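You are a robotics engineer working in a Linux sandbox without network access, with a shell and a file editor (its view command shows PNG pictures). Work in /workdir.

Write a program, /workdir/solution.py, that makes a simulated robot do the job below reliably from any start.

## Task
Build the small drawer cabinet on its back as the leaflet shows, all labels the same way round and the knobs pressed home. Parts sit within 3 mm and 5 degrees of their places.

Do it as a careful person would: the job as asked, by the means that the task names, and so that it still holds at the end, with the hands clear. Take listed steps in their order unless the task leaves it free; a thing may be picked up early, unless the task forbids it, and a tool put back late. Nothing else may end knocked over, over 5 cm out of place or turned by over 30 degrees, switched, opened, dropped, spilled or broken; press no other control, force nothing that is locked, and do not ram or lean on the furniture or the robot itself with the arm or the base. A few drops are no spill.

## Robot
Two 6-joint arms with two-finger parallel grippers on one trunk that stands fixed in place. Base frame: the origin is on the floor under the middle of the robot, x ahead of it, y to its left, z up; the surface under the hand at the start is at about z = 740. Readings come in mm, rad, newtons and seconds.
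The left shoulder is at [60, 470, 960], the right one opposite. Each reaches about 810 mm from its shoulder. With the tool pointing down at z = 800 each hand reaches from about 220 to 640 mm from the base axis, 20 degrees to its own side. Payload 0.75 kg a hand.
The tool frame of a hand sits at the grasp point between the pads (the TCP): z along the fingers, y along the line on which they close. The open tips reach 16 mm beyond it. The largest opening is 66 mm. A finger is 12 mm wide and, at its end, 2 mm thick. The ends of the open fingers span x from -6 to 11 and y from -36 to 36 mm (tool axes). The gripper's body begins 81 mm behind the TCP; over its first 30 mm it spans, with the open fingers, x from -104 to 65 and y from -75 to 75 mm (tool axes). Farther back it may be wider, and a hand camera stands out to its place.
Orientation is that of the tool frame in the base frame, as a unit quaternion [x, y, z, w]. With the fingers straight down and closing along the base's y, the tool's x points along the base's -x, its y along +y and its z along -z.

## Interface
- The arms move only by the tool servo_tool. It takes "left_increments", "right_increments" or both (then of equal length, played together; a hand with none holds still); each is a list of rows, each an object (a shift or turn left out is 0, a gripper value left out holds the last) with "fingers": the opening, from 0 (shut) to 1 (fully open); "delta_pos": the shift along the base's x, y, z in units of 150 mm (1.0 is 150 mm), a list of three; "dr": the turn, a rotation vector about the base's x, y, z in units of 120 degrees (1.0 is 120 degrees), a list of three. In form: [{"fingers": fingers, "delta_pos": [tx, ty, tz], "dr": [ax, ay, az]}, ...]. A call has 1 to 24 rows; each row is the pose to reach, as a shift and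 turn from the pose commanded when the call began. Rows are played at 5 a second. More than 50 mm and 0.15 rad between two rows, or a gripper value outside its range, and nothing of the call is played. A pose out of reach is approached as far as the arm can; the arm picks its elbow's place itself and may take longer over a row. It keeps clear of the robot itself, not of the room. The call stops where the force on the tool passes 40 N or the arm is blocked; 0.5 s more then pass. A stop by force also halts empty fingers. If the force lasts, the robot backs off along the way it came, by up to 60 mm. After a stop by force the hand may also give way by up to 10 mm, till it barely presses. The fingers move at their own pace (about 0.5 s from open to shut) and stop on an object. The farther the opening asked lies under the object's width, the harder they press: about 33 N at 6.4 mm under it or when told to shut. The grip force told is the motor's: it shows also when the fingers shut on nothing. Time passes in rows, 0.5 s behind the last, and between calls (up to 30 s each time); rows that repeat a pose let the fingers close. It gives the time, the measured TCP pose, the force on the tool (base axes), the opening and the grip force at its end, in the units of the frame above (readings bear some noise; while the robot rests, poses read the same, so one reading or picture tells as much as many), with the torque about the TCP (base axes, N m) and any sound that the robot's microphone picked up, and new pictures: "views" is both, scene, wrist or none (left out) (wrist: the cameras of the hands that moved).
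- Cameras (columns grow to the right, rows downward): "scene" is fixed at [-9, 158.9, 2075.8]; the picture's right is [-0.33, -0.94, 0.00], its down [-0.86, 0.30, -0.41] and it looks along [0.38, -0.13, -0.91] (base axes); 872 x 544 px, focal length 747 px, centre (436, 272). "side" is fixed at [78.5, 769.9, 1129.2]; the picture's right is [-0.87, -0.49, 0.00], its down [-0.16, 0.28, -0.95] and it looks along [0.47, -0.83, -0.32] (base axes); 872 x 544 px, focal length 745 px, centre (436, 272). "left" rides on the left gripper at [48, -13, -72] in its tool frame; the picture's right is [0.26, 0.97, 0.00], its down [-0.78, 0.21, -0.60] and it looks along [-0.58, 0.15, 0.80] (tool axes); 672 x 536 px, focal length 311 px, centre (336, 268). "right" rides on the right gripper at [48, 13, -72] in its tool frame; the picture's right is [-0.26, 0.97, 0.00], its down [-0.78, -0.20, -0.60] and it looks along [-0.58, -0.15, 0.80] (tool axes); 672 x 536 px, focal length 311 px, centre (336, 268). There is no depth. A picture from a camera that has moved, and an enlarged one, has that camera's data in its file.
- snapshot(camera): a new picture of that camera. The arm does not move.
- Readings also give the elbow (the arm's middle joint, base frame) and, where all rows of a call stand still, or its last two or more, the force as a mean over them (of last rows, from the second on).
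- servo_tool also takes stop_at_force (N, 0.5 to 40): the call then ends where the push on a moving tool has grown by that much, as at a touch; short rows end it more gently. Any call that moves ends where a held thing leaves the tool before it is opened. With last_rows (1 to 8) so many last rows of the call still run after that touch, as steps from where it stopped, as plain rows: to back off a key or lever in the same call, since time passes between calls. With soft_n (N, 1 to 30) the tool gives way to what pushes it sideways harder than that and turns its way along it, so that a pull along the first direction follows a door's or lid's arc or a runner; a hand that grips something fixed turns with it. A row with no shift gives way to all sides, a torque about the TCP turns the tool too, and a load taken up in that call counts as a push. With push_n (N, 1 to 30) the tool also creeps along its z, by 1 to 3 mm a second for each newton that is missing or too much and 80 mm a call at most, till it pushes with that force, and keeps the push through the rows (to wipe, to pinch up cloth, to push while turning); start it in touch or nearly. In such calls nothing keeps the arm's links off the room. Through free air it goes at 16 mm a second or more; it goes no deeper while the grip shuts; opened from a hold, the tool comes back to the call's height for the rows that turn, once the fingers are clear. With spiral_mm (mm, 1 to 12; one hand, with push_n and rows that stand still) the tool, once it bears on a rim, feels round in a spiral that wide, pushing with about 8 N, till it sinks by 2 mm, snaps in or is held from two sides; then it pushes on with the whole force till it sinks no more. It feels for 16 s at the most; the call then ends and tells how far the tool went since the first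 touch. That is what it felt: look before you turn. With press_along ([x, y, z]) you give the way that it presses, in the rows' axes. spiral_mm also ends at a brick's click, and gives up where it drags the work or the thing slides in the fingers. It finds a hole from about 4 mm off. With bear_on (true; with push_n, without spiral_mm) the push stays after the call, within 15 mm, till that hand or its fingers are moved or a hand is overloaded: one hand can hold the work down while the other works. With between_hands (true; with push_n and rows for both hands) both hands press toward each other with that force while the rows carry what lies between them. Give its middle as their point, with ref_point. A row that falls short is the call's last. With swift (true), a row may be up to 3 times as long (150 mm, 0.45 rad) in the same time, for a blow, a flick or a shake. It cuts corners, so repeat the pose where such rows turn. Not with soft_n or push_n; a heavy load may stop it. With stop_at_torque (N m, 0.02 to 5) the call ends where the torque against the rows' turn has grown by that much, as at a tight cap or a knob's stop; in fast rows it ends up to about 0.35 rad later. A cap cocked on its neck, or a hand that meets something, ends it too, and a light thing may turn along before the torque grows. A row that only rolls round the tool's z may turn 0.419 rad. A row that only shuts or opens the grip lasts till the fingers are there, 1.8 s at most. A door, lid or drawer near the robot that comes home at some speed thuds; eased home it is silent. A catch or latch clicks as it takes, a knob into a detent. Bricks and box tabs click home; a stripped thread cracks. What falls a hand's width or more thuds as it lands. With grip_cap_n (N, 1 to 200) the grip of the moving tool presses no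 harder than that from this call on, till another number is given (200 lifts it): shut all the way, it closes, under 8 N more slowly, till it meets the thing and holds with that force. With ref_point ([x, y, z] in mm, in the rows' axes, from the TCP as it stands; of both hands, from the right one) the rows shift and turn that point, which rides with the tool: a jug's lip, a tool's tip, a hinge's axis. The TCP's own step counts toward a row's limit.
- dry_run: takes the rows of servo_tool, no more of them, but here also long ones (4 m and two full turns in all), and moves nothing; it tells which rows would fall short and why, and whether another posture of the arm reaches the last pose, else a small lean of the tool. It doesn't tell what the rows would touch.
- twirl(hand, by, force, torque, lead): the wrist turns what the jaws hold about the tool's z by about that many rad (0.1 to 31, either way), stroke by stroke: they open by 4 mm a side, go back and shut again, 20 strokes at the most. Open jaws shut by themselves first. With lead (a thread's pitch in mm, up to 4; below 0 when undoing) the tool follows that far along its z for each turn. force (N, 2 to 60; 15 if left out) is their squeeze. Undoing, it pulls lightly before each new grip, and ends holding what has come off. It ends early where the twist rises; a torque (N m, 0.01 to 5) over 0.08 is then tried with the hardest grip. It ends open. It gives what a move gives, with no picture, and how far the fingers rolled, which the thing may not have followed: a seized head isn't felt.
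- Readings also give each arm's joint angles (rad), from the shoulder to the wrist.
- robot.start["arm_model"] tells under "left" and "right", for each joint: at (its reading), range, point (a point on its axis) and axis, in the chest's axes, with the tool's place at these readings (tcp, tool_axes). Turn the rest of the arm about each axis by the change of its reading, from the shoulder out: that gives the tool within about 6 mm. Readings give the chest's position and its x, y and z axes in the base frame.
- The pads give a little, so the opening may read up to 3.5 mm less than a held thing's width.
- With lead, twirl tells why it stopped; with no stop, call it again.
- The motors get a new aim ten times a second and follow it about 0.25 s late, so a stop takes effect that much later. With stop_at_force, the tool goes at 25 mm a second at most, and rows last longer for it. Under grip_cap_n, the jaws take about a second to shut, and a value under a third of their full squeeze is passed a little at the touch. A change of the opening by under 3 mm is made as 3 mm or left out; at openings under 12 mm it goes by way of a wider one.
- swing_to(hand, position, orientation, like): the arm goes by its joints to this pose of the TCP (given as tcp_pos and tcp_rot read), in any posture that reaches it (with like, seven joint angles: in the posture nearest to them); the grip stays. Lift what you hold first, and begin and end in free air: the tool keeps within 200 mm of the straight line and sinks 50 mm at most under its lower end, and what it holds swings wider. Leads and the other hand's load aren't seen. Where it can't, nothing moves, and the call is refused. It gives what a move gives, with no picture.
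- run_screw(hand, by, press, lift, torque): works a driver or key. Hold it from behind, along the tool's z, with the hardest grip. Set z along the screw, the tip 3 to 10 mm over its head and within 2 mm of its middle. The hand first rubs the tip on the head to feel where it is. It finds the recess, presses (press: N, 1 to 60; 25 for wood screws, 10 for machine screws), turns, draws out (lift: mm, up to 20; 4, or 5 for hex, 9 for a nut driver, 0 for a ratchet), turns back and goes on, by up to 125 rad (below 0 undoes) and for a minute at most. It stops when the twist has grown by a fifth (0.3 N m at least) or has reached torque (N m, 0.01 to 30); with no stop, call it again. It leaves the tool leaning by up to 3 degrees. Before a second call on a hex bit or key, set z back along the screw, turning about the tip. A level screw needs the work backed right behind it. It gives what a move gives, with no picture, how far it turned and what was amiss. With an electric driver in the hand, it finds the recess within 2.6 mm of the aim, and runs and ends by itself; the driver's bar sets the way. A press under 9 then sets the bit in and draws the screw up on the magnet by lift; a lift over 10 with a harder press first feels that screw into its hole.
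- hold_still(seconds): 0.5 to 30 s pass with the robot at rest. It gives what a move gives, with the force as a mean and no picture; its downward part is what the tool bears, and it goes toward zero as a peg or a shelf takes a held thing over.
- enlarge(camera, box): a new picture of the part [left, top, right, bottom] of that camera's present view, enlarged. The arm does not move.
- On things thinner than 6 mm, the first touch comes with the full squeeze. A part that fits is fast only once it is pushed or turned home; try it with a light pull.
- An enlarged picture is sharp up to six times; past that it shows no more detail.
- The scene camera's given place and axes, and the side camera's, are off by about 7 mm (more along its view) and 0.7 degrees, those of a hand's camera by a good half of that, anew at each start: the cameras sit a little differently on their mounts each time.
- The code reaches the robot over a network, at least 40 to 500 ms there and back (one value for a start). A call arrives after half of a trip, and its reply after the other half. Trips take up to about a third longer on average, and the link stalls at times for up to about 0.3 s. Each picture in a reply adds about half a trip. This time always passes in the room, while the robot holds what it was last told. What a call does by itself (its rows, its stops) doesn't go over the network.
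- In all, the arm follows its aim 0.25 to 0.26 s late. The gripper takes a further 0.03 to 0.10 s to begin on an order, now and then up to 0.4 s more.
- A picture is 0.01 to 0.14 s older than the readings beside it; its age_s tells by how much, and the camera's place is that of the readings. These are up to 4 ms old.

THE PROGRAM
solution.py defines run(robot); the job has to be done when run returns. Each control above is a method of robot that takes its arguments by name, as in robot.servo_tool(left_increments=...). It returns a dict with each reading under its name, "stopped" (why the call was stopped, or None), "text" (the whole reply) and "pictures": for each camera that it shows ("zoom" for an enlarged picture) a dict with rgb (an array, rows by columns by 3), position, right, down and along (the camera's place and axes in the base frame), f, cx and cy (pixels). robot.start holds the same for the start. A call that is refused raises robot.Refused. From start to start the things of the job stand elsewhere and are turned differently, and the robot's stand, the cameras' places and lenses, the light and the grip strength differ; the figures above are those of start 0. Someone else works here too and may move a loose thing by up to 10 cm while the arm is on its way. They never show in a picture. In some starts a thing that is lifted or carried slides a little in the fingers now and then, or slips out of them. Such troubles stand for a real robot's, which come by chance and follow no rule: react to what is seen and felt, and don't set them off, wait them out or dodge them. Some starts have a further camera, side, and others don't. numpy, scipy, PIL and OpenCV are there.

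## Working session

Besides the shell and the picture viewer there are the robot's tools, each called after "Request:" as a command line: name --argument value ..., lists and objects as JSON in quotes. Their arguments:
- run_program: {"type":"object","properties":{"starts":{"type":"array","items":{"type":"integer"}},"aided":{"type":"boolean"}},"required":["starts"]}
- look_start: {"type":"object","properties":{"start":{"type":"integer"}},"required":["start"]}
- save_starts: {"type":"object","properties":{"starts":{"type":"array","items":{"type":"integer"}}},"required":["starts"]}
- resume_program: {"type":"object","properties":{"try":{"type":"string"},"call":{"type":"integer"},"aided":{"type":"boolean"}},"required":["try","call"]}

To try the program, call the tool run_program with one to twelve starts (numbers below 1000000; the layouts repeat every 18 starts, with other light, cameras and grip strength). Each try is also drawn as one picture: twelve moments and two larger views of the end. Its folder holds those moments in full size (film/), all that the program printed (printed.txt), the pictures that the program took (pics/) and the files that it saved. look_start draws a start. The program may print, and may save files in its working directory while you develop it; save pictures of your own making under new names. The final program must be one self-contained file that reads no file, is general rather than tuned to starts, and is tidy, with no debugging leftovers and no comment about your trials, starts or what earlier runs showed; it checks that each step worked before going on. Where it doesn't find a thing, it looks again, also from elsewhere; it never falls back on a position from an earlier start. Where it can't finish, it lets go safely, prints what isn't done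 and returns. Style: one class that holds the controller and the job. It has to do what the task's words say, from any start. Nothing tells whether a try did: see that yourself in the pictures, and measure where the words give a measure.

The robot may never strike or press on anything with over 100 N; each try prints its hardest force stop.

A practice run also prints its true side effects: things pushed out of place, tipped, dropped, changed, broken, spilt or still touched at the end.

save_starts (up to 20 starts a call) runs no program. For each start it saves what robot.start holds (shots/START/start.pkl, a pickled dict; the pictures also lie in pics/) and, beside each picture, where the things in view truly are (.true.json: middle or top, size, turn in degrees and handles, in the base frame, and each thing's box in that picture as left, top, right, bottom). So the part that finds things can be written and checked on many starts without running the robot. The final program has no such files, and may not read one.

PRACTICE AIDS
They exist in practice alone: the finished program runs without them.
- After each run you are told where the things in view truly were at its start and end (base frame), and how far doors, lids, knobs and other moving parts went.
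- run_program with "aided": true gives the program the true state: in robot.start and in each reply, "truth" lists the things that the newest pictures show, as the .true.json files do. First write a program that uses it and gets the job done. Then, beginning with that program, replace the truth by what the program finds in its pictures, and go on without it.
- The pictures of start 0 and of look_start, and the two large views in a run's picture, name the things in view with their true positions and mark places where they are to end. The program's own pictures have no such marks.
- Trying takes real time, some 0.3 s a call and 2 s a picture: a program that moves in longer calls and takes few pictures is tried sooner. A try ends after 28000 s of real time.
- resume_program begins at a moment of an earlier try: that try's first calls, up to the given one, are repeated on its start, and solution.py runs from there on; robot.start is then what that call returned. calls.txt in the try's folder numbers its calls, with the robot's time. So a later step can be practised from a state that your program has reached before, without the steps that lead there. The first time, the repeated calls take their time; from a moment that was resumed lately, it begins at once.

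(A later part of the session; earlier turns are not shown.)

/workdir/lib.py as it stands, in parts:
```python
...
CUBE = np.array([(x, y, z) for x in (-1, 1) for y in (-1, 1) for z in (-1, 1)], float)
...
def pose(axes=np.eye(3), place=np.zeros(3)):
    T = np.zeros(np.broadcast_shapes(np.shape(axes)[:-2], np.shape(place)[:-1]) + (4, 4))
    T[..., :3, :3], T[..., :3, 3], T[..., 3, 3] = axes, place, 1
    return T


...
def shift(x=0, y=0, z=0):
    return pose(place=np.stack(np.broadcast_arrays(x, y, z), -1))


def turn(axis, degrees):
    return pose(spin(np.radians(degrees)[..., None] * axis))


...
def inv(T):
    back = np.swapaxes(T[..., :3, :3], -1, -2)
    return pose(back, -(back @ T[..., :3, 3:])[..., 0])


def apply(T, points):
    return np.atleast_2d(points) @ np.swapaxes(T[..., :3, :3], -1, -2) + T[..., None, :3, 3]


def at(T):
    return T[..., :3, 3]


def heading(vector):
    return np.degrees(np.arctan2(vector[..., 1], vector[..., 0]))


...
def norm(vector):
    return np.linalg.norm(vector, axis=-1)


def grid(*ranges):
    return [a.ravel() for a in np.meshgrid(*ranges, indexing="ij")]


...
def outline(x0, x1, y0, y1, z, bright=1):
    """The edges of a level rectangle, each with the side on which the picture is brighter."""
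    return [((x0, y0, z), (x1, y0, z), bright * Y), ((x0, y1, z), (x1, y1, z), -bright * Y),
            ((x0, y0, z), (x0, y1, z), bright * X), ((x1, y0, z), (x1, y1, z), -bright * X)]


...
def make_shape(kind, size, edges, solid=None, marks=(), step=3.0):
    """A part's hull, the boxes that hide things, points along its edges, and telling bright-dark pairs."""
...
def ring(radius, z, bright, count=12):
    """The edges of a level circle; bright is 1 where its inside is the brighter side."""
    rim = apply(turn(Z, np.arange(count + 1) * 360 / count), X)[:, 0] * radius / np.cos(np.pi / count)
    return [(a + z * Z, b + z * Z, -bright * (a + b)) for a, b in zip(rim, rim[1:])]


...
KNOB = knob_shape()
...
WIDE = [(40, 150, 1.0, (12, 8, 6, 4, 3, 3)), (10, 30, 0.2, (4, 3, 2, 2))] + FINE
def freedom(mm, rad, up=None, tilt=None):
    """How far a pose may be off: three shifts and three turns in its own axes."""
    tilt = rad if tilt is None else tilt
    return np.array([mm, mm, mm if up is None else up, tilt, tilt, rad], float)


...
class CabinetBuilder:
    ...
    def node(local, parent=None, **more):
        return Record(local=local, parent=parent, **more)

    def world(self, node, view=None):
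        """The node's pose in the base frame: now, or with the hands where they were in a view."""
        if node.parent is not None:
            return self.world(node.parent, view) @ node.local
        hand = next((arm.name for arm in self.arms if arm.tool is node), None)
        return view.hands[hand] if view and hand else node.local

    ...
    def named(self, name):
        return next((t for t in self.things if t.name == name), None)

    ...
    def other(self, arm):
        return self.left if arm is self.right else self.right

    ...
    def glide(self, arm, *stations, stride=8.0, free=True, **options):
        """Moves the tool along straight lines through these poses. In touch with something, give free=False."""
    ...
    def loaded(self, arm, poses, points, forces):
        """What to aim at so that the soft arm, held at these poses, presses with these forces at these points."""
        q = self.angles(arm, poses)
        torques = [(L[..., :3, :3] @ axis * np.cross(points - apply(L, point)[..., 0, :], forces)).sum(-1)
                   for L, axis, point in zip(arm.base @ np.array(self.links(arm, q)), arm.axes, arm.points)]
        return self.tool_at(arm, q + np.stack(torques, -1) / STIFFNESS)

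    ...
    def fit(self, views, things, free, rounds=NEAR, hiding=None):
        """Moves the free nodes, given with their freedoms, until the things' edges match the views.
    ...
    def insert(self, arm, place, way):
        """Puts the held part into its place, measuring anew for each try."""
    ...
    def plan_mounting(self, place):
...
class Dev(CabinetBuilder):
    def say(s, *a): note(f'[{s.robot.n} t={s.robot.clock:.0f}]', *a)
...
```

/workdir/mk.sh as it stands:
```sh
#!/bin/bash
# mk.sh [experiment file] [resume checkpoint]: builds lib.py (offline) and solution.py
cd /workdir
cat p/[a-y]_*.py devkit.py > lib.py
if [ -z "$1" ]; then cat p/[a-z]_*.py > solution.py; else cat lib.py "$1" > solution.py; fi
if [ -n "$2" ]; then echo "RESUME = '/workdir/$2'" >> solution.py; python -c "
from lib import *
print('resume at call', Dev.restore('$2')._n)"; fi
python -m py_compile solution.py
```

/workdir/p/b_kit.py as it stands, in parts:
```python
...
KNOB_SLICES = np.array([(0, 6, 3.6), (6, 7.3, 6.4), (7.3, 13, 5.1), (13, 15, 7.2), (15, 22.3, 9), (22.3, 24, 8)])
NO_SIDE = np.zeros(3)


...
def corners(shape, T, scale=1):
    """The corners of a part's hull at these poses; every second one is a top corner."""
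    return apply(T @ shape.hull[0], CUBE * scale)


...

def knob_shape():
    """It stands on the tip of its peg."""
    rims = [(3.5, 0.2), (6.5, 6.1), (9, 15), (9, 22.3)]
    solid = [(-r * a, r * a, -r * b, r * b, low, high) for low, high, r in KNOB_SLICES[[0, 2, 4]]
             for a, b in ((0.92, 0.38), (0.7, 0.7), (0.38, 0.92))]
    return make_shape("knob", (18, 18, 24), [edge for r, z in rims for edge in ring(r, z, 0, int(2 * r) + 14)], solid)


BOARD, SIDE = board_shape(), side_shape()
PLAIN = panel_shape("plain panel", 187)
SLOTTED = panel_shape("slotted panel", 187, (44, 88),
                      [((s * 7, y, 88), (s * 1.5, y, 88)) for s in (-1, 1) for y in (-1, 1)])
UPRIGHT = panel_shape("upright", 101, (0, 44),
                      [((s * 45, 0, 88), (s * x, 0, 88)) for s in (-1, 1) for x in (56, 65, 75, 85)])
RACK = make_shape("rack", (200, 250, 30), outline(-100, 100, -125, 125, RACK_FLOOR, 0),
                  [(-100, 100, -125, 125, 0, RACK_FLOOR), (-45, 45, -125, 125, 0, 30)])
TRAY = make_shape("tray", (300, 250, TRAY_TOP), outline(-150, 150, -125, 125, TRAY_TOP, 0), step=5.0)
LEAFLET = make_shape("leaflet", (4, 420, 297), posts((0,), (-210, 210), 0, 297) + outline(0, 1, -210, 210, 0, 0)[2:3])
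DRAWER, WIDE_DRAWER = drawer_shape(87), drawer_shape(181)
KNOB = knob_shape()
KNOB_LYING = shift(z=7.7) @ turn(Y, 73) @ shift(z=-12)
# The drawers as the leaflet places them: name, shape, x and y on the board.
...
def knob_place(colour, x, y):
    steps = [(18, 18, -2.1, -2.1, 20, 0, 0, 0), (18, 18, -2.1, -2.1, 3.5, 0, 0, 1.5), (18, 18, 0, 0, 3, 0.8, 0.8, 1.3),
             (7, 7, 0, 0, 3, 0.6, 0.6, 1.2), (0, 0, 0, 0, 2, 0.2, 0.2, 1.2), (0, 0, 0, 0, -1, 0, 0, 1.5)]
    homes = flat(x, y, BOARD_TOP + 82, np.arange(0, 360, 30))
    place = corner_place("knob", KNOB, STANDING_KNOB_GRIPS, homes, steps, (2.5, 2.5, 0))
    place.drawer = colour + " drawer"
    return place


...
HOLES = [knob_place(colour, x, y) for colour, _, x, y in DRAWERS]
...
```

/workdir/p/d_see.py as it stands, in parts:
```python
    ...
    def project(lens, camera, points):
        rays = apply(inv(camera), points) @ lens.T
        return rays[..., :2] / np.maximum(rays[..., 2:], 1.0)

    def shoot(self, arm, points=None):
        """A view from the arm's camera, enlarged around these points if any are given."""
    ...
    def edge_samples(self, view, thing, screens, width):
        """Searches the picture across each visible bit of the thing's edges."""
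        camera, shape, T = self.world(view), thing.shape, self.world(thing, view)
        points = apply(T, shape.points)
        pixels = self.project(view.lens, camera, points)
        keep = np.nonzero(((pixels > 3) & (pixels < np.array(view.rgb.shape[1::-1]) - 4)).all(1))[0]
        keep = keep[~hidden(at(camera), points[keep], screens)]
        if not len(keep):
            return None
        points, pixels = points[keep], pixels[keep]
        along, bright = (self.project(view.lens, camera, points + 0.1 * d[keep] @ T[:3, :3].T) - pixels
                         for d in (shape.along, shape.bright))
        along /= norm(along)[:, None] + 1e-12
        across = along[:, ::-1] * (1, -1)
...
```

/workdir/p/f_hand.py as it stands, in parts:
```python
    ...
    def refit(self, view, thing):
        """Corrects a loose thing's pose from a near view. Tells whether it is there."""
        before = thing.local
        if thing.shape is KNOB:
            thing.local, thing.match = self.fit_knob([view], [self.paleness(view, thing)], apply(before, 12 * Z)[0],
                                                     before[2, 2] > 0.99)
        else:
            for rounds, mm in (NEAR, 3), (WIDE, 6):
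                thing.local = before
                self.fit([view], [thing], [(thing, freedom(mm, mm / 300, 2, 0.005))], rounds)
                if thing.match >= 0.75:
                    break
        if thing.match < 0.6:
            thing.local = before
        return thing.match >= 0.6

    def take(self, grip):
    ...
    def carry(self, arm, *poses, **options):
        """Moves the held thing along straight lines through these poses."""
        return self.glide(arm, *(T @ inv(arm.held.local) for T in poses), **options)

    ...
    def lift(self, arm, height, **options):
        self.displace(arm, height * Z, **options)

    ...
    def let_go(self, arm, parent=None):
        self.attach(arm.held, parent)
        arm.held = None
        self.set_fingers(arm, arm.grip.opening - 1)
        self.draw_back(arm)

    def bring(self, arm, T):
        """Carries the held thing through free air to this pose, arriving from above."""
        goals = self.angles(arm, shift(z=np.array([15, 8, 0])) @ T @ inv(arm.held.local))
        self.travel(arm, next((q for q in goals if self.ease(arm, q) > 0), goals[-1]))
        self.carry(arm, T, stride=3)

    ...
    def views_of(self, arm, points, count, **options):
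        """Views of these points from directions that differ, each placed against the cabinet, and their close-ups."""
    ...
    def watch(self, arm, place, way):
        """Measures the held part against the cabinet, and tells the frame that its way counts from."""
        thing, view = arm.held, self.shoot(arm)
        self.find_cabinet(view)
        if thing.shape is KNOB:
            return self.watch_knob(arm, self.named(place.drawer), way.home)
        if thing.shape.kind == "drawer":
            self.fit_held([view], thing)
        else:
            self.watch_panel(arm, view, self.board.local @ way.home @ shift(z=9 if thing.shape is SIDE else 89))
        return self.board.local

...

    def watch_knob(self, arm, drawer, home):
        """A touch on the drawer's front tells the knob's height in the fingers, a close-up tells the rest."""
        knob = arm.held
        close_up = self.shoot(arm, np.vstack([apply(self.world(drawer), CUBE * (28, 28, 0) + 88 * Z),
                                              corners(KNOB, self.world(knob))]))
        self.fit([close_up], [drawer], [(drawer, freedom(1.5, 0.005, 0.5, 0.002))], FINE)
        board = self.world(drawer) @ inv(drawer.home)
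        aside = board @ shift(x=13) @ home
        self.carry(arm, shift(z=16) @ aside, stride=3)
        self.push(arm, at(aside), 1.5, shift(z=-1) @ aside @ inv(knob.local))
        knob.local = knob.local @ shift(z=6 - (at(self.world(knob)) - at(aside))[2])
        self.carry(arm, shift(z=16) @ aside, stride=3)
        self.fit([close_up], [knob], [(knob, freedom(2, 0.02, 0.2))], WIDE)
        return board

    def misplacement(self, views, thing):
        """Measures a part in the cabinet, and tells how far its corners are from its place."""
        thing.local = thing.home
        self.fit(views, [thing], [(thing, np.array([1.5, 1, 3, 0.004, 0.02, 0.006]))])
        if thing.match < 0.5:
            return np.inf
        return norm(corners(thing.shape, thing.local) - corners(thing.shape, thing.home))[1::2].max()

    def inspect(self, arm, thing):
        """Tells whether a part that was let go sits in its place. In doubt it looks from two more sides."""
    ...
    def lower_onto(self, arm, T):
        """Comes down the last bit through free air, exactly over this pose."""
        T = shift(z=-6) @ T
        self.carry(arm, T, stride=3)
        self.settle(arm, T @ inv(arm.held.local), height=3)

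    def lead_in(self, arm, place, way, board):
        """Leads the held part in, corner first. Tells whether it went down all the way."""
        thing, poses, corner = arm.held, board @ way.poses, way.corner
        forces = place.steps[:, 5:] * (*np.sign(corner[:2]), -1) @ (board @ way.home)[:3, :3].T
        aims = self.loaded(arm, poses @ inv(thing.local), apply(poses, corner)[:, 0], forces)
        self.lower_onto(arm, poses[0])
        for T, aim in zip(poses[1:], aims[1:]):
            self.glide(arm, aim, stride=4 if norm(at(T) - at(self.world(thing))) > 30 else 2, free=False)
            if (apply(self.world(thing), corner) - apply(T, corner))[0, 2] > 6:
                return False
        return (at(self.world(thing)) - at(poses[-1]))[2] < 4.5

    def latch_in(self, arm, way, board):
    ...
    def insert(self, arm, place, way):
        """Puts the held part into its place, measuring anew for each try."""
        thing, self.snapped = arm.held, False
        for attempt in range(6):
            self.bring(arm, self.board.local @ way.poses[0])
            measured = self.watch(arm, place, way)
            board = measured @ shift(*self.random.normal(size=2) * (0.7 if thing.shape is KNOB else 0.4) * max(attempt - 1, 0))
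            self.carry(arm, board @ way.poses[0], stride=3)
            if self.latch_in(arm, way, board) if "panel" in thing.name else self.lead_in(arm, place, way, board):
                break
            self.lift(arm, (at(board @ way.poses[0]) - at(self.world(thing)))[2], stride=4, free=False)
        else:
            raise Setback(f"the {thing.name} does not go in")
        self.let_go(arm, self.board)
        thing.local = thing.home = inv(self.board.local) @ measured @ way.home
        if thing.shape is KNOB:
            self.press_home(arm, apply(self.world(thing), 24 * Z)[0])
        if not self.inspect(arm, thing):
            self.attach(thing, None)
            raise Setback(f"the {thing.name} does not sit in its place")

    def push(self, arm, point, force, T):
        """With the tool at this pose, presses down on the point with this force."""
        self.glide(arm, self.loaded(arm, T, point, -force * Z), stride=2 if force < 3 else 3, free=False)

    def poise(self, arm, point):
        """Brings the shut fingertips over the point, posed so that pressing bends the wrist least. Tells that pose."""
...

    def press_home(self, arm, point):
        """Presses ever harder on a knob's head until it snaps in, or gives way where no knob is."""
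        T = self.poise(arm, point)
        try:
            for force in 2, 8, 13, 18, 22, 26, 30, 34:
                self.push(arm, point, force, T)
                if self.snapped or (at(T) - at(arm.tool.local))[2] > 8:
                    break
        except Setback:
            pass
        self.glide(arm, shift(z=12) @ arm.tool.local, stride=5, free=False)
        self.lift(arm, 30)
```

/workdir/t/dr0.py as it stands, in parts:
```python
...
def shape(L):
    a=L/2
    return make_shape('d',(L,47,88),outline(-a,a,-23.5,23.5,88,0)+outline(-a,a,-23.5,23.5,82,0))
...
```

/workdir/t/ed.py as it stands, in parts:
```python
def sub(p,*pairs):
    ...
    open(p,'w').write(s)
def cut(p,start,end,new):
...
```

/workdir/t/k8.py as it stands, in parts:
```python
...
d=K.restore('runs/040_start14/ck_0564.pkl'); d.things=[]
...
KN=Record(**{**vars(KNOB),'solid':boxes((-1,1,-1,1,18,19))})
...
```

View /workdir/v/k10.png

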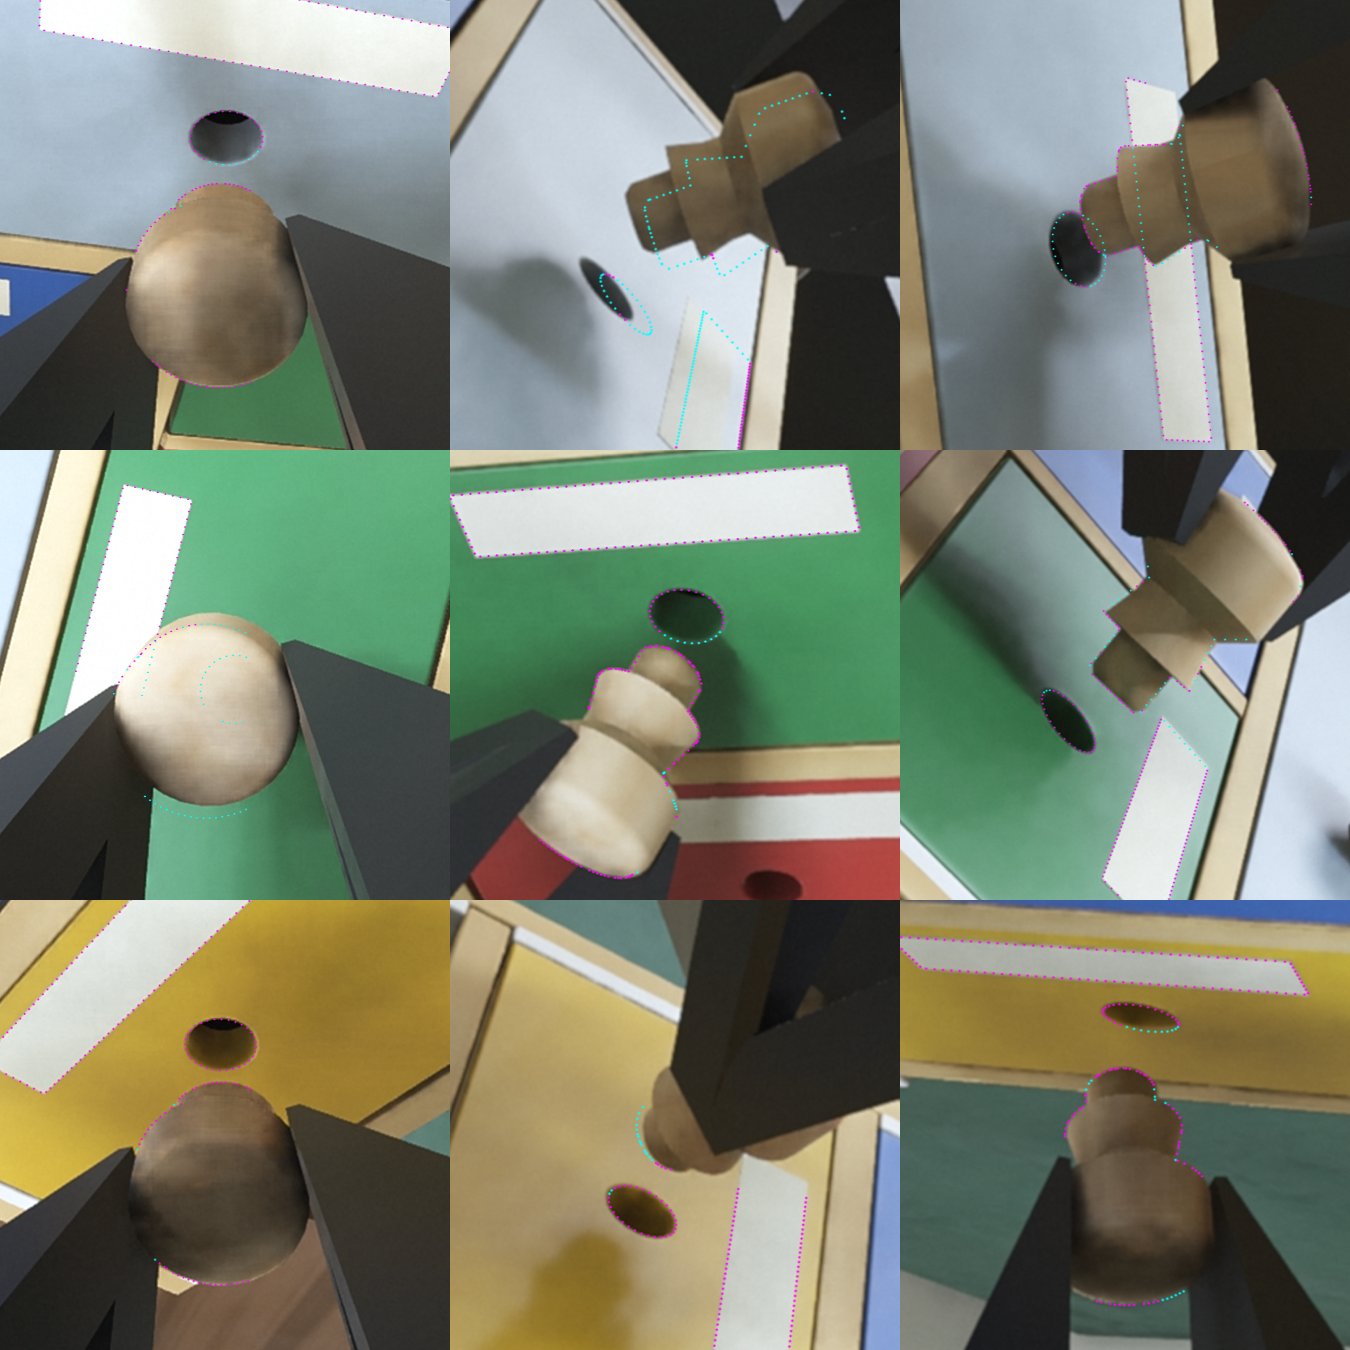

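```bash
cd /workdir && cat > t/k12.py <<'EOF'
import sys; sys.path.insert(0,'/workdir/t')
from k8 import *
def front(p): return make_shape("front",(1,1,1),outline(-p[1],p[1],-p[2],-p[3],88+p[4],0)+ring(p[0],88,-1,40),step=1.0)
P=np.array([4.3,22,20.2,11.2,0.0]); rng=np.random.default_rng(0)
# register every view alone, loosely
state=[]
for own,cl,T,rec in recs:
    for v in own[1:]+cl:
        f=d.node(rec['drawer'],shape=front(P)); hid=d.node(rec['knob'],d.right.tool,shape=KNOB)
        d.fit([v],[f],[(f,freedom(1.5,0.005,1.5,0.003))],WIDE,hiding=[hid]); print(round(f.match,2),end=' ')
        k=d.node(rec['knob'],d.right.tool,shape=KN); d.prof=np.array([(0, 3.3), (0.6, 3.9), (5.99, 3.9), (6, 6.6), (12, 5), (15.5, 9), (21.5, 9), (23.3, 8), (24, 6)])
        d.fit([v],[k],[(k,freedom(2,0.03))],WIDE); print(round(k.match,2),k.shown,end=' | ')
        state.append((v,f.local,hid,k.local))
print()
TIGHT=[(4,1,0.0,(2,1.5,1.5)),(4,1,0.0,(1.2,0.9))]
def sf(p):
    F=front(p); s=0
    for v,T,hid,_ in state:
        f=d.node(T,shape=F); d.fit([v],[f],[(f,freedom(1,0.003))],TIGHT,hiding=[hid]); s+=f.match
    return s/len(state)
best,sc=P,sf(P)
for k in range(120):
    p=best+rng.normal(size=5)*(0.06,0.12,0.12,0.12,0.15)*(rng.random(5)<0.5); v=sf(p)
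    if v>sc: best,sc=p,v
print(best,sc,sf(P))
mk=lambda p:np.array([(0,p[0]),(p[1],p[2]),(p[3]-0.01,p[2]),(p[3],p[4]),(p[5],p[6]),(p[7],9),(p[8],9),(p[9],p[10]),(24,p[11])])
Q=np.array([3.3,0.6,3.9,6,6.6,12,5,15.5,21.5,23.3,8,6.])
def sk(p):
    d.prof=mk(p); s=n=0
    for v,_,_,L in state:
        k=d.node(L,d.right.tool,shape=KN); d.fit([v],[k],[(k,freedom(1,0.02))],TIGHT); s+=k.match*k.shown; n+=k.shown
    return s/n
best,sc=Q,sk(Q)
for k in range(300):
    p=best+rng.normal(size=12)*(0.15,0.15,0.08,0.1,0.1,0.3,0.15,0.25,0.3,0.2,0.3,0.4)*(rng.random(12)<0.3); p[9]=min(p[9],23.9); v=sk(p)
    if v>sc: best,sc=p,v
print(best,sc,sk(Q))
EOF
time python t/k12.py
```

```text
0.95 0.98 53 | 0.62 0.82 76 | 0.77 0.82 87 | 0.96 0.96 50 | 0.9 0.86 92 | 0.96 0.75 87 | 1.0 0.96 48 | 0.98 1.0 19 | 0.84 0.91 65 | 
[ 4.27 21.91 20.23 11.23  0.36] 0.911969263871545 0.8259921294670153
[ 3.39  0.74  3.95  5.99  6.45 11.39  5.12 15.18 21.35 23.09  8.    5.08] 0.8774834437086093 0.7758620689655172
real	0m53.754s
user	0m53.819s
sys	0m0.100s
```

```bash
cd /workdir && cat t/ed.py && cat > t/ed30.py <<'EOF'
import sys; sys.path.insert(0,'/workdir/t')
from ed import *
sub('p/b_kit.py',
'''NO_SIDE = np.zeros(3)
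''','''KNOB_PROFILE = np.array([(0, 3.4), (0.7, 3.95), (5.99, 3.95), (6, 6.45), (11.4, 5.1), (15.2, 9), (21.4, 9), (23.1, 8), (24, 5.1)])
NO_SIDE = np.zeros(3)
''')
cut('p/b_kit.py','def knob_shape():','BOARD, SIDE = ','''def knob_shape():
    """It stands on the tip of its peg. Its edges depend on the view."""
    solid = [(-r * a, r * a, -r * b, r * b, low, high) for low, high, r in ((0.7, 6, 3.9), (6, 15, 5), (15.2, 21.4, 9))
             for a, b in ((0.92, 0.38), (0.7, 0.7), (0.38, 0.92))]
    return make_shape("knob", (18, 18, 24), ring(9, 20, 0), solid)


def knob_outline(eye):
    """The points of a knob that lie on its outline as seen from this place in its frame."""
    z, angle = grid(np.union1d(KNOB_PROFILE[:, 0], np.arange(0, 24, 0.8)), np.arange(0, 360, 4) + heading(eye))
    outward = apply(turn(Z, angle), X)[:, 0]
    points = outward * np.interp(z, *KNOB_PROFILE.T)[:, None] + z[:, None] * Z
    rays, steps = (points - eye) / norm(points - eye)[:, None], np.arange(-5, 5.1, 0.25)
    lines = points[:, None] + rays[:, None] * (steps * abs(steps))[:, None]
    grazing = np.nonzero((np.interp(lines[..., 2], *KNOB_PROFILE.T, 0, 0) - norm(lines[..., :2])).max(1) < 0.015)[0]
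    some = grazing[np.unique(np.cross(rays[grazing], eye) // 0.6, axis=0, return_index=True)[1]]
    return Record(points=points[some], along=np.cross(Z, outward[some]), bright=0 * outward[some])


''')
sub('p/b_kit.py','''KNOB = knob_shape()
''','''FRONT = make_shape("label and hole", (1, 1, 1), outline(-22, 22, -20.2, -11.2, 88.35, 0) + ring(4.27, 88, -1, 40), step=1.0)
KNOB = knob_shape()
''',
'''    steps = [(18, 18, -2.1, -2.1, 20, 0, 0, 0), (18, 18, -2.1, -2.1, 3.5, 0, 0, 1.5), (18, 18, 0, 0, 3, 0.8, 0.8, 1.3),
             (7, 7, 0, 0, 3, 0.6, 0.6, 1.2), (0, 0, 0, 0, 2, 0.2, 0.2, 1.2), (0, 0, 0, 0, -1, 0, 0, 1.5)]''',
'''    steps = [(18, 18, -1.3, -1.3, 17, 0, 0, 0), (18, 18, -1.3, -1.3, 3.5, 0, 0, 0), (18, 18, -1, -1, 3.5, 0, 0, 1.2),
             (18, 18, 0, 0, 3, 0.5, 0.5, 1.5), (7, 7, 0, 0, 3, 0.5, 0.5, 1.3), (0, 0, 0, 0, 2, 0.2, 0.2, 1.2),
             (0, 0, 0, 0, -1, 0, 0, 1.5)]''')
sub('p/d_see.py','''        points = apply(T, shape.points)
        pixels = self.project(view.lens, camera, points)
''','''        shape = knob_outline(at(inv(T) @ camera)) if shape is KNOB else shape
        points = apply(T, shape.points)
        pixels = self.project(view.lens, camera, points)
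''')
sub('p/f_hand.py','''return self.watch_knob(arm, self.named(place.drawer), way.home)''','''return self.watch_knob(arm, view, self.named(place.drawer))''')
cut('p/f_hand.py','    def watch_knob(','    def misplacement(','''    def watch_knob(self, arm, view, drawer):
        """Close-ups from both hands' cameras, each placed against the drawer's label and hole, tell where the peg is."""
        knob, front = arm.held, self.node(np.eye(4), drawer, shape=FRONT)
        own = self.shoot(arm, np.vstack([apply(self.world(front), FRONT.points), corners(KNOB, self.world(knob))]))
        self.fit([view, own], [drawer, front], [(drawer, freedom(1.5, 0.005, 1.5, 0.003))], WIDE)
        points = np.vstack([apply(self.world(knob), CUBE * (7, 7, 4) + 4 * Z), apply(self.world(front), FRONT.points[::12] + Z)])
        _, close_ups = self.views_of(self.other(arm), points, 2, elevations=(25, 35, 45), distances=(150, 190, 240), share=0.6)
        for close_up in close_ups:
            self.fit([close_up], [drawer, front], [(close_up, freedom(1.5, 0.004))], WIDE)
        self.fit([own] + close_ups, [knob], [(knob, freedom(2, 0.04))], WIDE)
        self.fit([own] + close_ups, [knob, front], [(node, freedom(1, 0.003)) for node in [drawer] + close_ups]
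                 + [(knob, freedom(1, 0.02))])
        return self.world(drawer) @ inv(drawer.home)

''')
sub('p/f_hand.py','''        return (at(self.world(thing)) - at(poses[-1]))[2] < 4.5
''','''        miss = at(self.world(thing)) - at(poses[-1])
        return miss[2] < 4.5 and norm(miss[:2]) < 5
''','''            self.carry(arm, board @ way.poses[0], stride=3)
            if self.latch_in''','''            self.lift(arm, 8, stride=3)
            if self.latch_in''')
EOF
python t/ed30.py && cat > x/e19.py <<'EOF'
SETS=[[(18,18,-1.3,-1.3,17,0,0,0),(18,18,-1.3,-1.3,3.5,0,0,0),(18,18,-1,-1,3.5,0,0,1.2),(18,18,0,0,3,.5,.5,1.5),(7,7,0,0,3,.5,.5,1.3),(0,0,0,0,2,.2,.2,1.2),(0,0,0,0,-1,0,0,1.5)]]
def experiment(d):
    d.HOOK=True
    for n,place in enumerate(HOLES):
        plan=d.plan_mounting(place); d.take(plan); arm=plan.arm; d.lift(arm,60)
        way=place.ways[plan.way]; knob=arm.held; corner=way.corner; sg=np.r_[np.sign(corner[:2]),1]
        d.bring(arm,d.board.local@way.poses[0]); measured=d.watch(arm,place,way); d.snapped=False
        for k in range(9):
            off=(0,0,1,1,1.5,0,0,0,0)[k]*apply(turn(Z,d.random.uniform(0,360)),X)[0]
            if k==5: d.bring(arm,d.board.local@way.poses[0]); measured=d.watch(arm,place,way)
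            board=measured@way.home@pose(place=off*sg)@inv(way.home); poses=board@way.poses
            forces=place.steps[:,5:]*(*np.sign(corner[:2]),-1)@(board@way.home)[:3,:3].T
            aims=d.loaded(arm,poses@inv(knob.local),apply(poses,corner)[:,0],forces)
            d.lift(arm,8,stride=3); d.lower_onto(arm,poses[0])
            where=lambda: ((apply(inv(measured@way.home)@d.world(knob),corner)[0]-corner)*sg).round(1)
            out=[where()]
            for aim in aims[1:]: d.glide(arm,aim,stride=2,free=False); out.append(where())
            ok=out[-1][2]<3.5
            d.say(n,k,'IN ' if ok else 'OUT',off[:2].round(1),*[' '.join(map(str,o))+' |' for o in out])
            if ok and k>=5: break
            d.lift(arm,12,stride=3,free=False)
        d.let_go(arm,d.board); knob.local=knob.home=inv(d.board.local)@measured@way.home
        d.press_home(arm,apply(d.world(knob),24*Z)[0]); d.say('inspect',d.inspect(arm,knob))
EOF
./mk.sh x/e19.py runs/040_start14/ck_0564.pkl
```

```text
def sub(p,*pairs):
    p='/workdir/'+p; s=open(p).read()
    for a,b in zip(pairs[::2],pairs[1::2]):
        assert a in s,(p,a); s=s.replace(a,b)
    open(p,'w').write(s)
def cut(p,start,end,new):
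    p='/workdir/'+p; s=open(p).read(); i=s.index(start); j=s.index(end,i) if end else len(s)
    open(p,'w').write(s[:i]+new+s[j:])
resume at call 564
```

Request:
resume_program --try "040_start14" --call 564 --aided true

```text
start 14: the program ran to its end; ended at 1957 s after 258 calls; force stops 0; side effects: chest knob green is still touched; picture: runs/045_start14/film.png
truly, at the start (base frame, mm): grooved back board middle [521.0, -64.0, 746.0], turned 84.0 degrees; housed side panel middle [499.0, 298.0, 796.0], turned -1.0 degrees; housed side panel middle [497.0, 154.0, 796.0], turned -1.0 degrees; slotted panel middle [498.0, 190.0, 792.0], turned -1.0 degrees; short upright middle [499.0, 262.0, 792.0], turned -1.0 degrees; plain panel middle [500.0, 334.0, 792.0], turned -1.0 degrees; plain panel middle [498.0, 226.0, 792.0], turned -1.0 degrees; plain panel middle [497.0, 118.0, 792.0], turned -1.0 degrees; red drawer box middle [691.0, -333.0, 763.0], turned 134.0 degrees; yellow drawer box middle [427.0, -266.0, 796.0], turned -178.0 degrees; green drawer box middle [430.0, -351.0, 796.0], turned 2.0 degrees; blue drawer box middle [560.0, -273.0, 796.0], turned 108.0 degrees; wide drawer box middle [473.0, -437.0, 796.0], turned 15.0 degrees; wooden knob middle [334.0, -254.0, 758.0], turned 92.0 degrees; wooden knob middle [336.0, -304.0, 758.0], turned 92.0 degrees; wooden knob middle [338.0, -354.0, 758.0], turned 92.0 degrees
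truly, at the end (base frame, mm): grooved back board middle [331.0, -16.0, 746.0], turned 69.0 degrees; housed side panel middle [365.0, 74.0, 792.0], turned 159.0 degrees; housed side panel middle [297.0, -107.0, 792.0], turned -21.0 degrees; slotted panel middle [357.0, -25.0, 796.0], turned -111.0 degrees; short upright middle [357.0, -25.0, 796.0], turned -21.0 degrees; plain panel middle [255.0, 12.0, 796.0], turned 69.0 degrees; plain panel middle [306.0, -6.0, 796.0], turned 69.0 degrees; plain panel middle [407.0, -44.0, 796.0], turned -111.0 degrees; red drawer box middle [399.0, 9.0, 796.0], turned -111.0 degrees; yellow drawer box middle [366.0, -79.0, 796.0], turned -111.0 degrees; green drawer box middle [348.0, 28.0, 796.0], turned -110.0 degrees; blue drawer box middle [314.0, -59.0, 796.0], turned -111.0 degrees; wide drawer box middle [280.0, 3.0, 796.0], turned -111.0 degrees; wooden knob middle [280.0, 3.0, 846.0], turned 43.0 degrees; wooden knob middle [348.0, 28.0, 846.0], turned -48.0 degrees; wooden knob middle [314.0, -58.0, 848.0], turned 10.0 degrees
Traceback (most recent call last):
  File "solution.py", line 743, in glide
    reply = self.play(arm, path, limit=1.3 * max(stride, 2), **options)
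  File "solution.py", line 2008, in play
    q0=arm.q; r=CabinetBuilder.play(s, arm, path, *a, **k)
                ~~~~~~~~~~~~~~~~~~~^^^^^^^^^^^^^^^^^^^^^^^
  File "solution.py", line 652, in play
    raise Setback(f"the {arm.name} arm was stopped: {reply['stopped']}")
<run_path>.Setback: the right arm was stopped: stopped in row 16 (right hand): the held thing left the tool; the commanded pose is now the measured one
done 12 of 17; calls 822 cpu 15
```

```bash
cd /workdir && cat runs/045_start14/log.txt | cut -c1-200
```

```text
[564 t=1383] take knob right merit 2.1 lean 0 [ 329. -253.  746.] for [  0. -54.  94.]
[566 t=1390]   refit knob True 0.81 [0.2 0.4 0.  0.  0.  0. ]
[570 t=1397]   taken: open 16.4 moved [ 0.8  0.5 -0.2  0.1 -0.1  0.1]
[581 t=1416]   watch: board [ 0.5 -0.4 -0.4  0.1 -0.   0.2] held [-0.8 -0.8  1.6 -1.1  0.2  0. ] 0.97 223
[591 t=1442] 0 0 IN  [ 0. -0.] -0.8 -2.0 11.7 | -1.0 -1.0 2.7 | -1.0 -1.1 2.8 | -0.6 -0.8 2.6 | 1.3 1.9 2.8 | 0.2 0.9 1.7 | 0.2 0.3 1.6 |
[603 t=1470] 0 1 IN  [-0.  0.] -1.4 -1.1 10.9 | -1.6 -1.1 4.8 | -1.9 -0.8 3.5 | -0.2 0.2 2.3 | 0.6 1.0 2.5 | 0.4 1.4 1.5 | 0.4 0.9 1.3 |
[614 t=1498] 0 2 IN  [-0.9  0.4] -2.4 -1.2 10.6 | -3.0 -0.7 3.7 | -2.9 -0.7 3.7 | 0.3 1.4 2.0 | 1.8 3.7 4.8 | 1.0 2.4 1.1 | 1.0 1.8 0.9 |
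[625 t=1525] 0 3 IN  [-0.9 -0.3] -2.4 -1.1 9.3 | -2.6 -1.5 4.4 | -1.8 -0.5 2.9 | 0.3 1.2 1.3 | 0.6 1.7 1.9 | 1.1 2.0 0.9 | 1.1 1.2 0.7 |
[635 t=1550] 0 4 IN  [1.5 0.2] 0.4 -1.2 11.8 | 0.8 -1.1 3.8 | 0.8 -1.1 3.8 | 0.8 1.5 1.0 | 0.6 1.6 1.3 | 1.3 2.1 0.9 | 1.2 2.1 0.7 |
[646 t=1568]   watch: board [ 0.4 -1.   0.1  0.1  0.   0.2] held [ 0.4  0.5  1.4 -4.4  2.4  0. ] 0.87 212
[659 t=1600] 0 5 IN  [0. 0.] -1.6 -1.5 12.0 | -1.6 -2.1 4.4 | -0.9 -1.3 2.6 | -0.8 -1.4 2.7 | 1.3 0.6 5.6 | 0.0 0.5 1.9 | 0.5 -1.0 1.6 |
[669 t=1620]   press True
[671 t=1622]   misplaced 3.9 0.98 97 [ 1.2  1.1 -3.4 -0.   0.4  0. ]
[677 t=1629]   misplaced 1.2 0.74 333 [ 0.9  0.5 -0.4  0.   0.3  0. ]
[677 t=1629] inspect True
[677 t=1629] take knob right merit 1.9 lean 15 [ 331. -302.  746.] for [-47.   0.  94.]
[679 t=1635]   refit knob True 0.88 [-0.3 -1.1  0.   0.   0.   0. ]
[682 t=1641]   taken: open 16.4 moved [ 0.4 -2.1 -0.6 -0.3 -0.1  0.1]
[694 t=1664]   watch: board [-0.1 -0.3 -0.1 -0.1 -0.1 -0.1] held [ 0.5  0.7  1.6  1.4 -2.   0. ] 0.91 225
[704 t=1686] 1 0 IN  [0. 0.] -0.8 -1.1 10.3 | -1.6 -1.7 4.6 | -0.5 -0.1 2.6 | -0.4 -0.1 2.7 | 1.2 1.4 3.3 | 0.6 1.4 1.7 | 0.1 1.0 1.3 |
[713 t=1711] 1 1 IN  [-0.  0.] -1.4 -1.6 11.0 | -1.5 -0.9 4.7 | -1.5 -0.7 3.6 | -0.9 -0.2 3.1 | 0.5 0.7 2.8 | 0.6 1.1 1.4 | 0.3 1.0 1.2 |
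[723 t=1736] 1 2 IN  [-0. -1.] -0.9 -2.0 10.5 | -1.5 -2.3 5.0 | -1.5 -2.0 4.5 | -1.2 -1.5 4.4 | 0.6 0.9 2.6 | 0.5 1.2 1.2 | -0.7 0.7 1.0 |
[733 t=1762] 1 3 IN  [ 0.7 -0.8] -0.2 -2.8 11.2 | -1.8 -2.1 5.7 | -1.5 -1.5 4.9 | -0.2 0.6 2.5 | 0.9 1.1 2.7 | 0.9 1.1 1.1 | -0.2 0.6 0.7 |
[742 t=1786] 1 4 IN  [ 0.5 -1.4] -0.5 -1.9 11.0 | -0.4 -1.4 3.2 | -0.7 -0.5 2.6 | -0.6 0.2 2.5 | 0.8 0.7 1.1 | 1.0 0.8 1.4 | -0.3 0.7 0.8 |
[754 t=1805]   watch: board [ 0.6  0.4  0.1 -0.1 -0.   0.1] held [ 0.2  0.5  0.7  5.5 -2.5 -0. ] 0.91 241
[763 t=1826] 1 5 IN  [-0. -0.] -1.1 -1.5 10.6 | -1.1 -1.6 4.2 | -1.0 -0.8 3.1 | -1.0 -0.5 2.8 | 0.8 2.0 2.3 | 0.8 1.3 1.3 | -0.2 0.7 0.5 |
[774 t=1850]   press True
[776 t=1852]   misplaced 1.0 1.0 93 [-0.2 -0.2 -1.   0.   0.1  0. ]
[776 t=1852] inspect True
[776 t=1852] take knob right merit 2.0 lean 0 [ 333. -352.  746.] for [47.  0. 94.]
[778 t=1858]   refit knob True 0.8 [-0.5 -1.5  0.   0.   0.   0. ]
[783 t=1866]   taken: open 16.4 moved [-0.8 -2.2 -0.6 -0.1  0.1 -0.1]
[795 t=1888]   watch: board [-0.1  0.  -0.3 -0.2  0.2 -0. ] held [ 0.1  0.   0.6 -1.6  0.8 -0. ] 0.86 221
[805 t=1913] 2 0 IN  [-0.  0.] -1.2 -1.7 10.7 | -0.5 -1.2 2.8 | -0.7 -1.0 2.5 | 0.2 1.0 1.7 | 2.0 3.1 2.2 | 2.0 4.0 2.1 | 1.1 4.1 1.5 |
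[814 t=1937] 2 1 IN  [-0. -0.] -1.9 -1.0 11.7 | -1.4 -0.4 4.3 | -1.6 -0.1 4.1 | 2.0 5.4 0.3 | 3.8 4.8 0.8 | 2.3 4.8 1.7 | 1.0 5.4 1.0 |
[822] STOPPED stopped in row 16 (right hand): the held thing left the tool; the commanded pose is now the measured one
[822 t=1957] FAILED
```

```bash
cd /workdir && cat > t/ed31.py <<'EOF'
import sys; sys.path.insert(0,'/workdir/t')
from ed import *
sub('p/b_kit.py','(18, 18, 0, 0, 3, 0.5, 0.5, 1.5), (7, 7, 0, 0, 3, 0.5, 0.5, 1.3), (0, 0, 0, 0, 2, 0.2, 0.2, 1.2),',
'(18, 18, 0, 0, 3, 0.4, 0.4, 1.4), (7, 7, 0, 0, 3, 0.25, 0.25, 1.2), (0, 0, 0, 0, 2, 0, 0, 1.2),',
'(0, 0, 0, 0, -1, 0, 0, 1.5)]','(0, 0, 0, 0, -1, 0, 0, 1.0)]')
sub('p/f_hand.py','norm(miss[:2]) < 5','norm(miss[:2]) < 7',
'''        if thing.shape is KNOB:
            self.press_home(arm, apply(self.world(thing), 24 * Z)[0])
        if not self.inspect(arm, thing):
''','''        if not (self.press_home if thing.shape is KNOB else self.inspect)(arm, thing):
''','* (0.7 if thing.shape is KNOB else 0.4) * max','* 0.4 * max')
cut('p/f_hand.py','    def press_home(',None,'''    def press_home(self, arm, knob):
        """Presses ever harder on the knob's head until it snaps in. Tells whether it sits in its hole."""
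        for _ in range(3):
            point = apply(self.world(knob), 24 * Z)[0]
            T = self.poise(arm, point)
            try:
                for force in 2, 8, 13, 18, 22, 26, 30, 34:
                    self.push(arm, point, force, T)
                    if self.snapped or norm(at(T) - at(arm.tool.local)) > 7:
                        break
            except Setback as setback:
                print(f"In pressing a knob, {setback}.")
            self.glide(arm, shift(z=12) @ arm.tool.local, stride=5, free=False)
            self.lift(arm, 30)
            if self.snapped or not self.inspect(arm, knob):
                return self.snapped
        print("A knob sits in its hole, but was not heard to snap in.")
        return True
''')
EOF
python t/ed31.py && ./mk.sh x/full.py && cat x/full.py t/lg.py
```

```text
def experiment(d):
    d.build()
import sys,pickle,numpy as np
np.set_printoptions(precision=1,suppress=True,linewidth=200)
run,a,b=sys.argv[1],int(sys.argv[2]),int(sys.argv[3]); last={}
for e in pickle.load(open(f'/workdir/runs/{run}/log.pkl','rb')):
    r=e.get('r',{}); ch=[]
    for k,t in enumerate(r.get('truth') or []):
        c=np.array(t['centre']); L=last.setdefault(t['name'],[])
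        if not any(np.linalg.norm(c-o)<2 for o in L): L.append(c); ch.append(f"{t['name'][:9]}{c.round()}/{t.get('turn',t.get('turn_deg',''))}")
    if a<=e['n']<=b:
        m=e.get('m'); s=''
        if m: n=m['arm']; s=f"{n[0]} {np.array(r[n+'_tcp_pos'])} F{np.array(r[n+'_contact_force']).round()} o{r[n+'_opening']} lag{((m['sent']-m['read'])*1000).round()}"
        print(e['n'],e['name'][:5],round(r.get('clock',0)),s,*ch)
```

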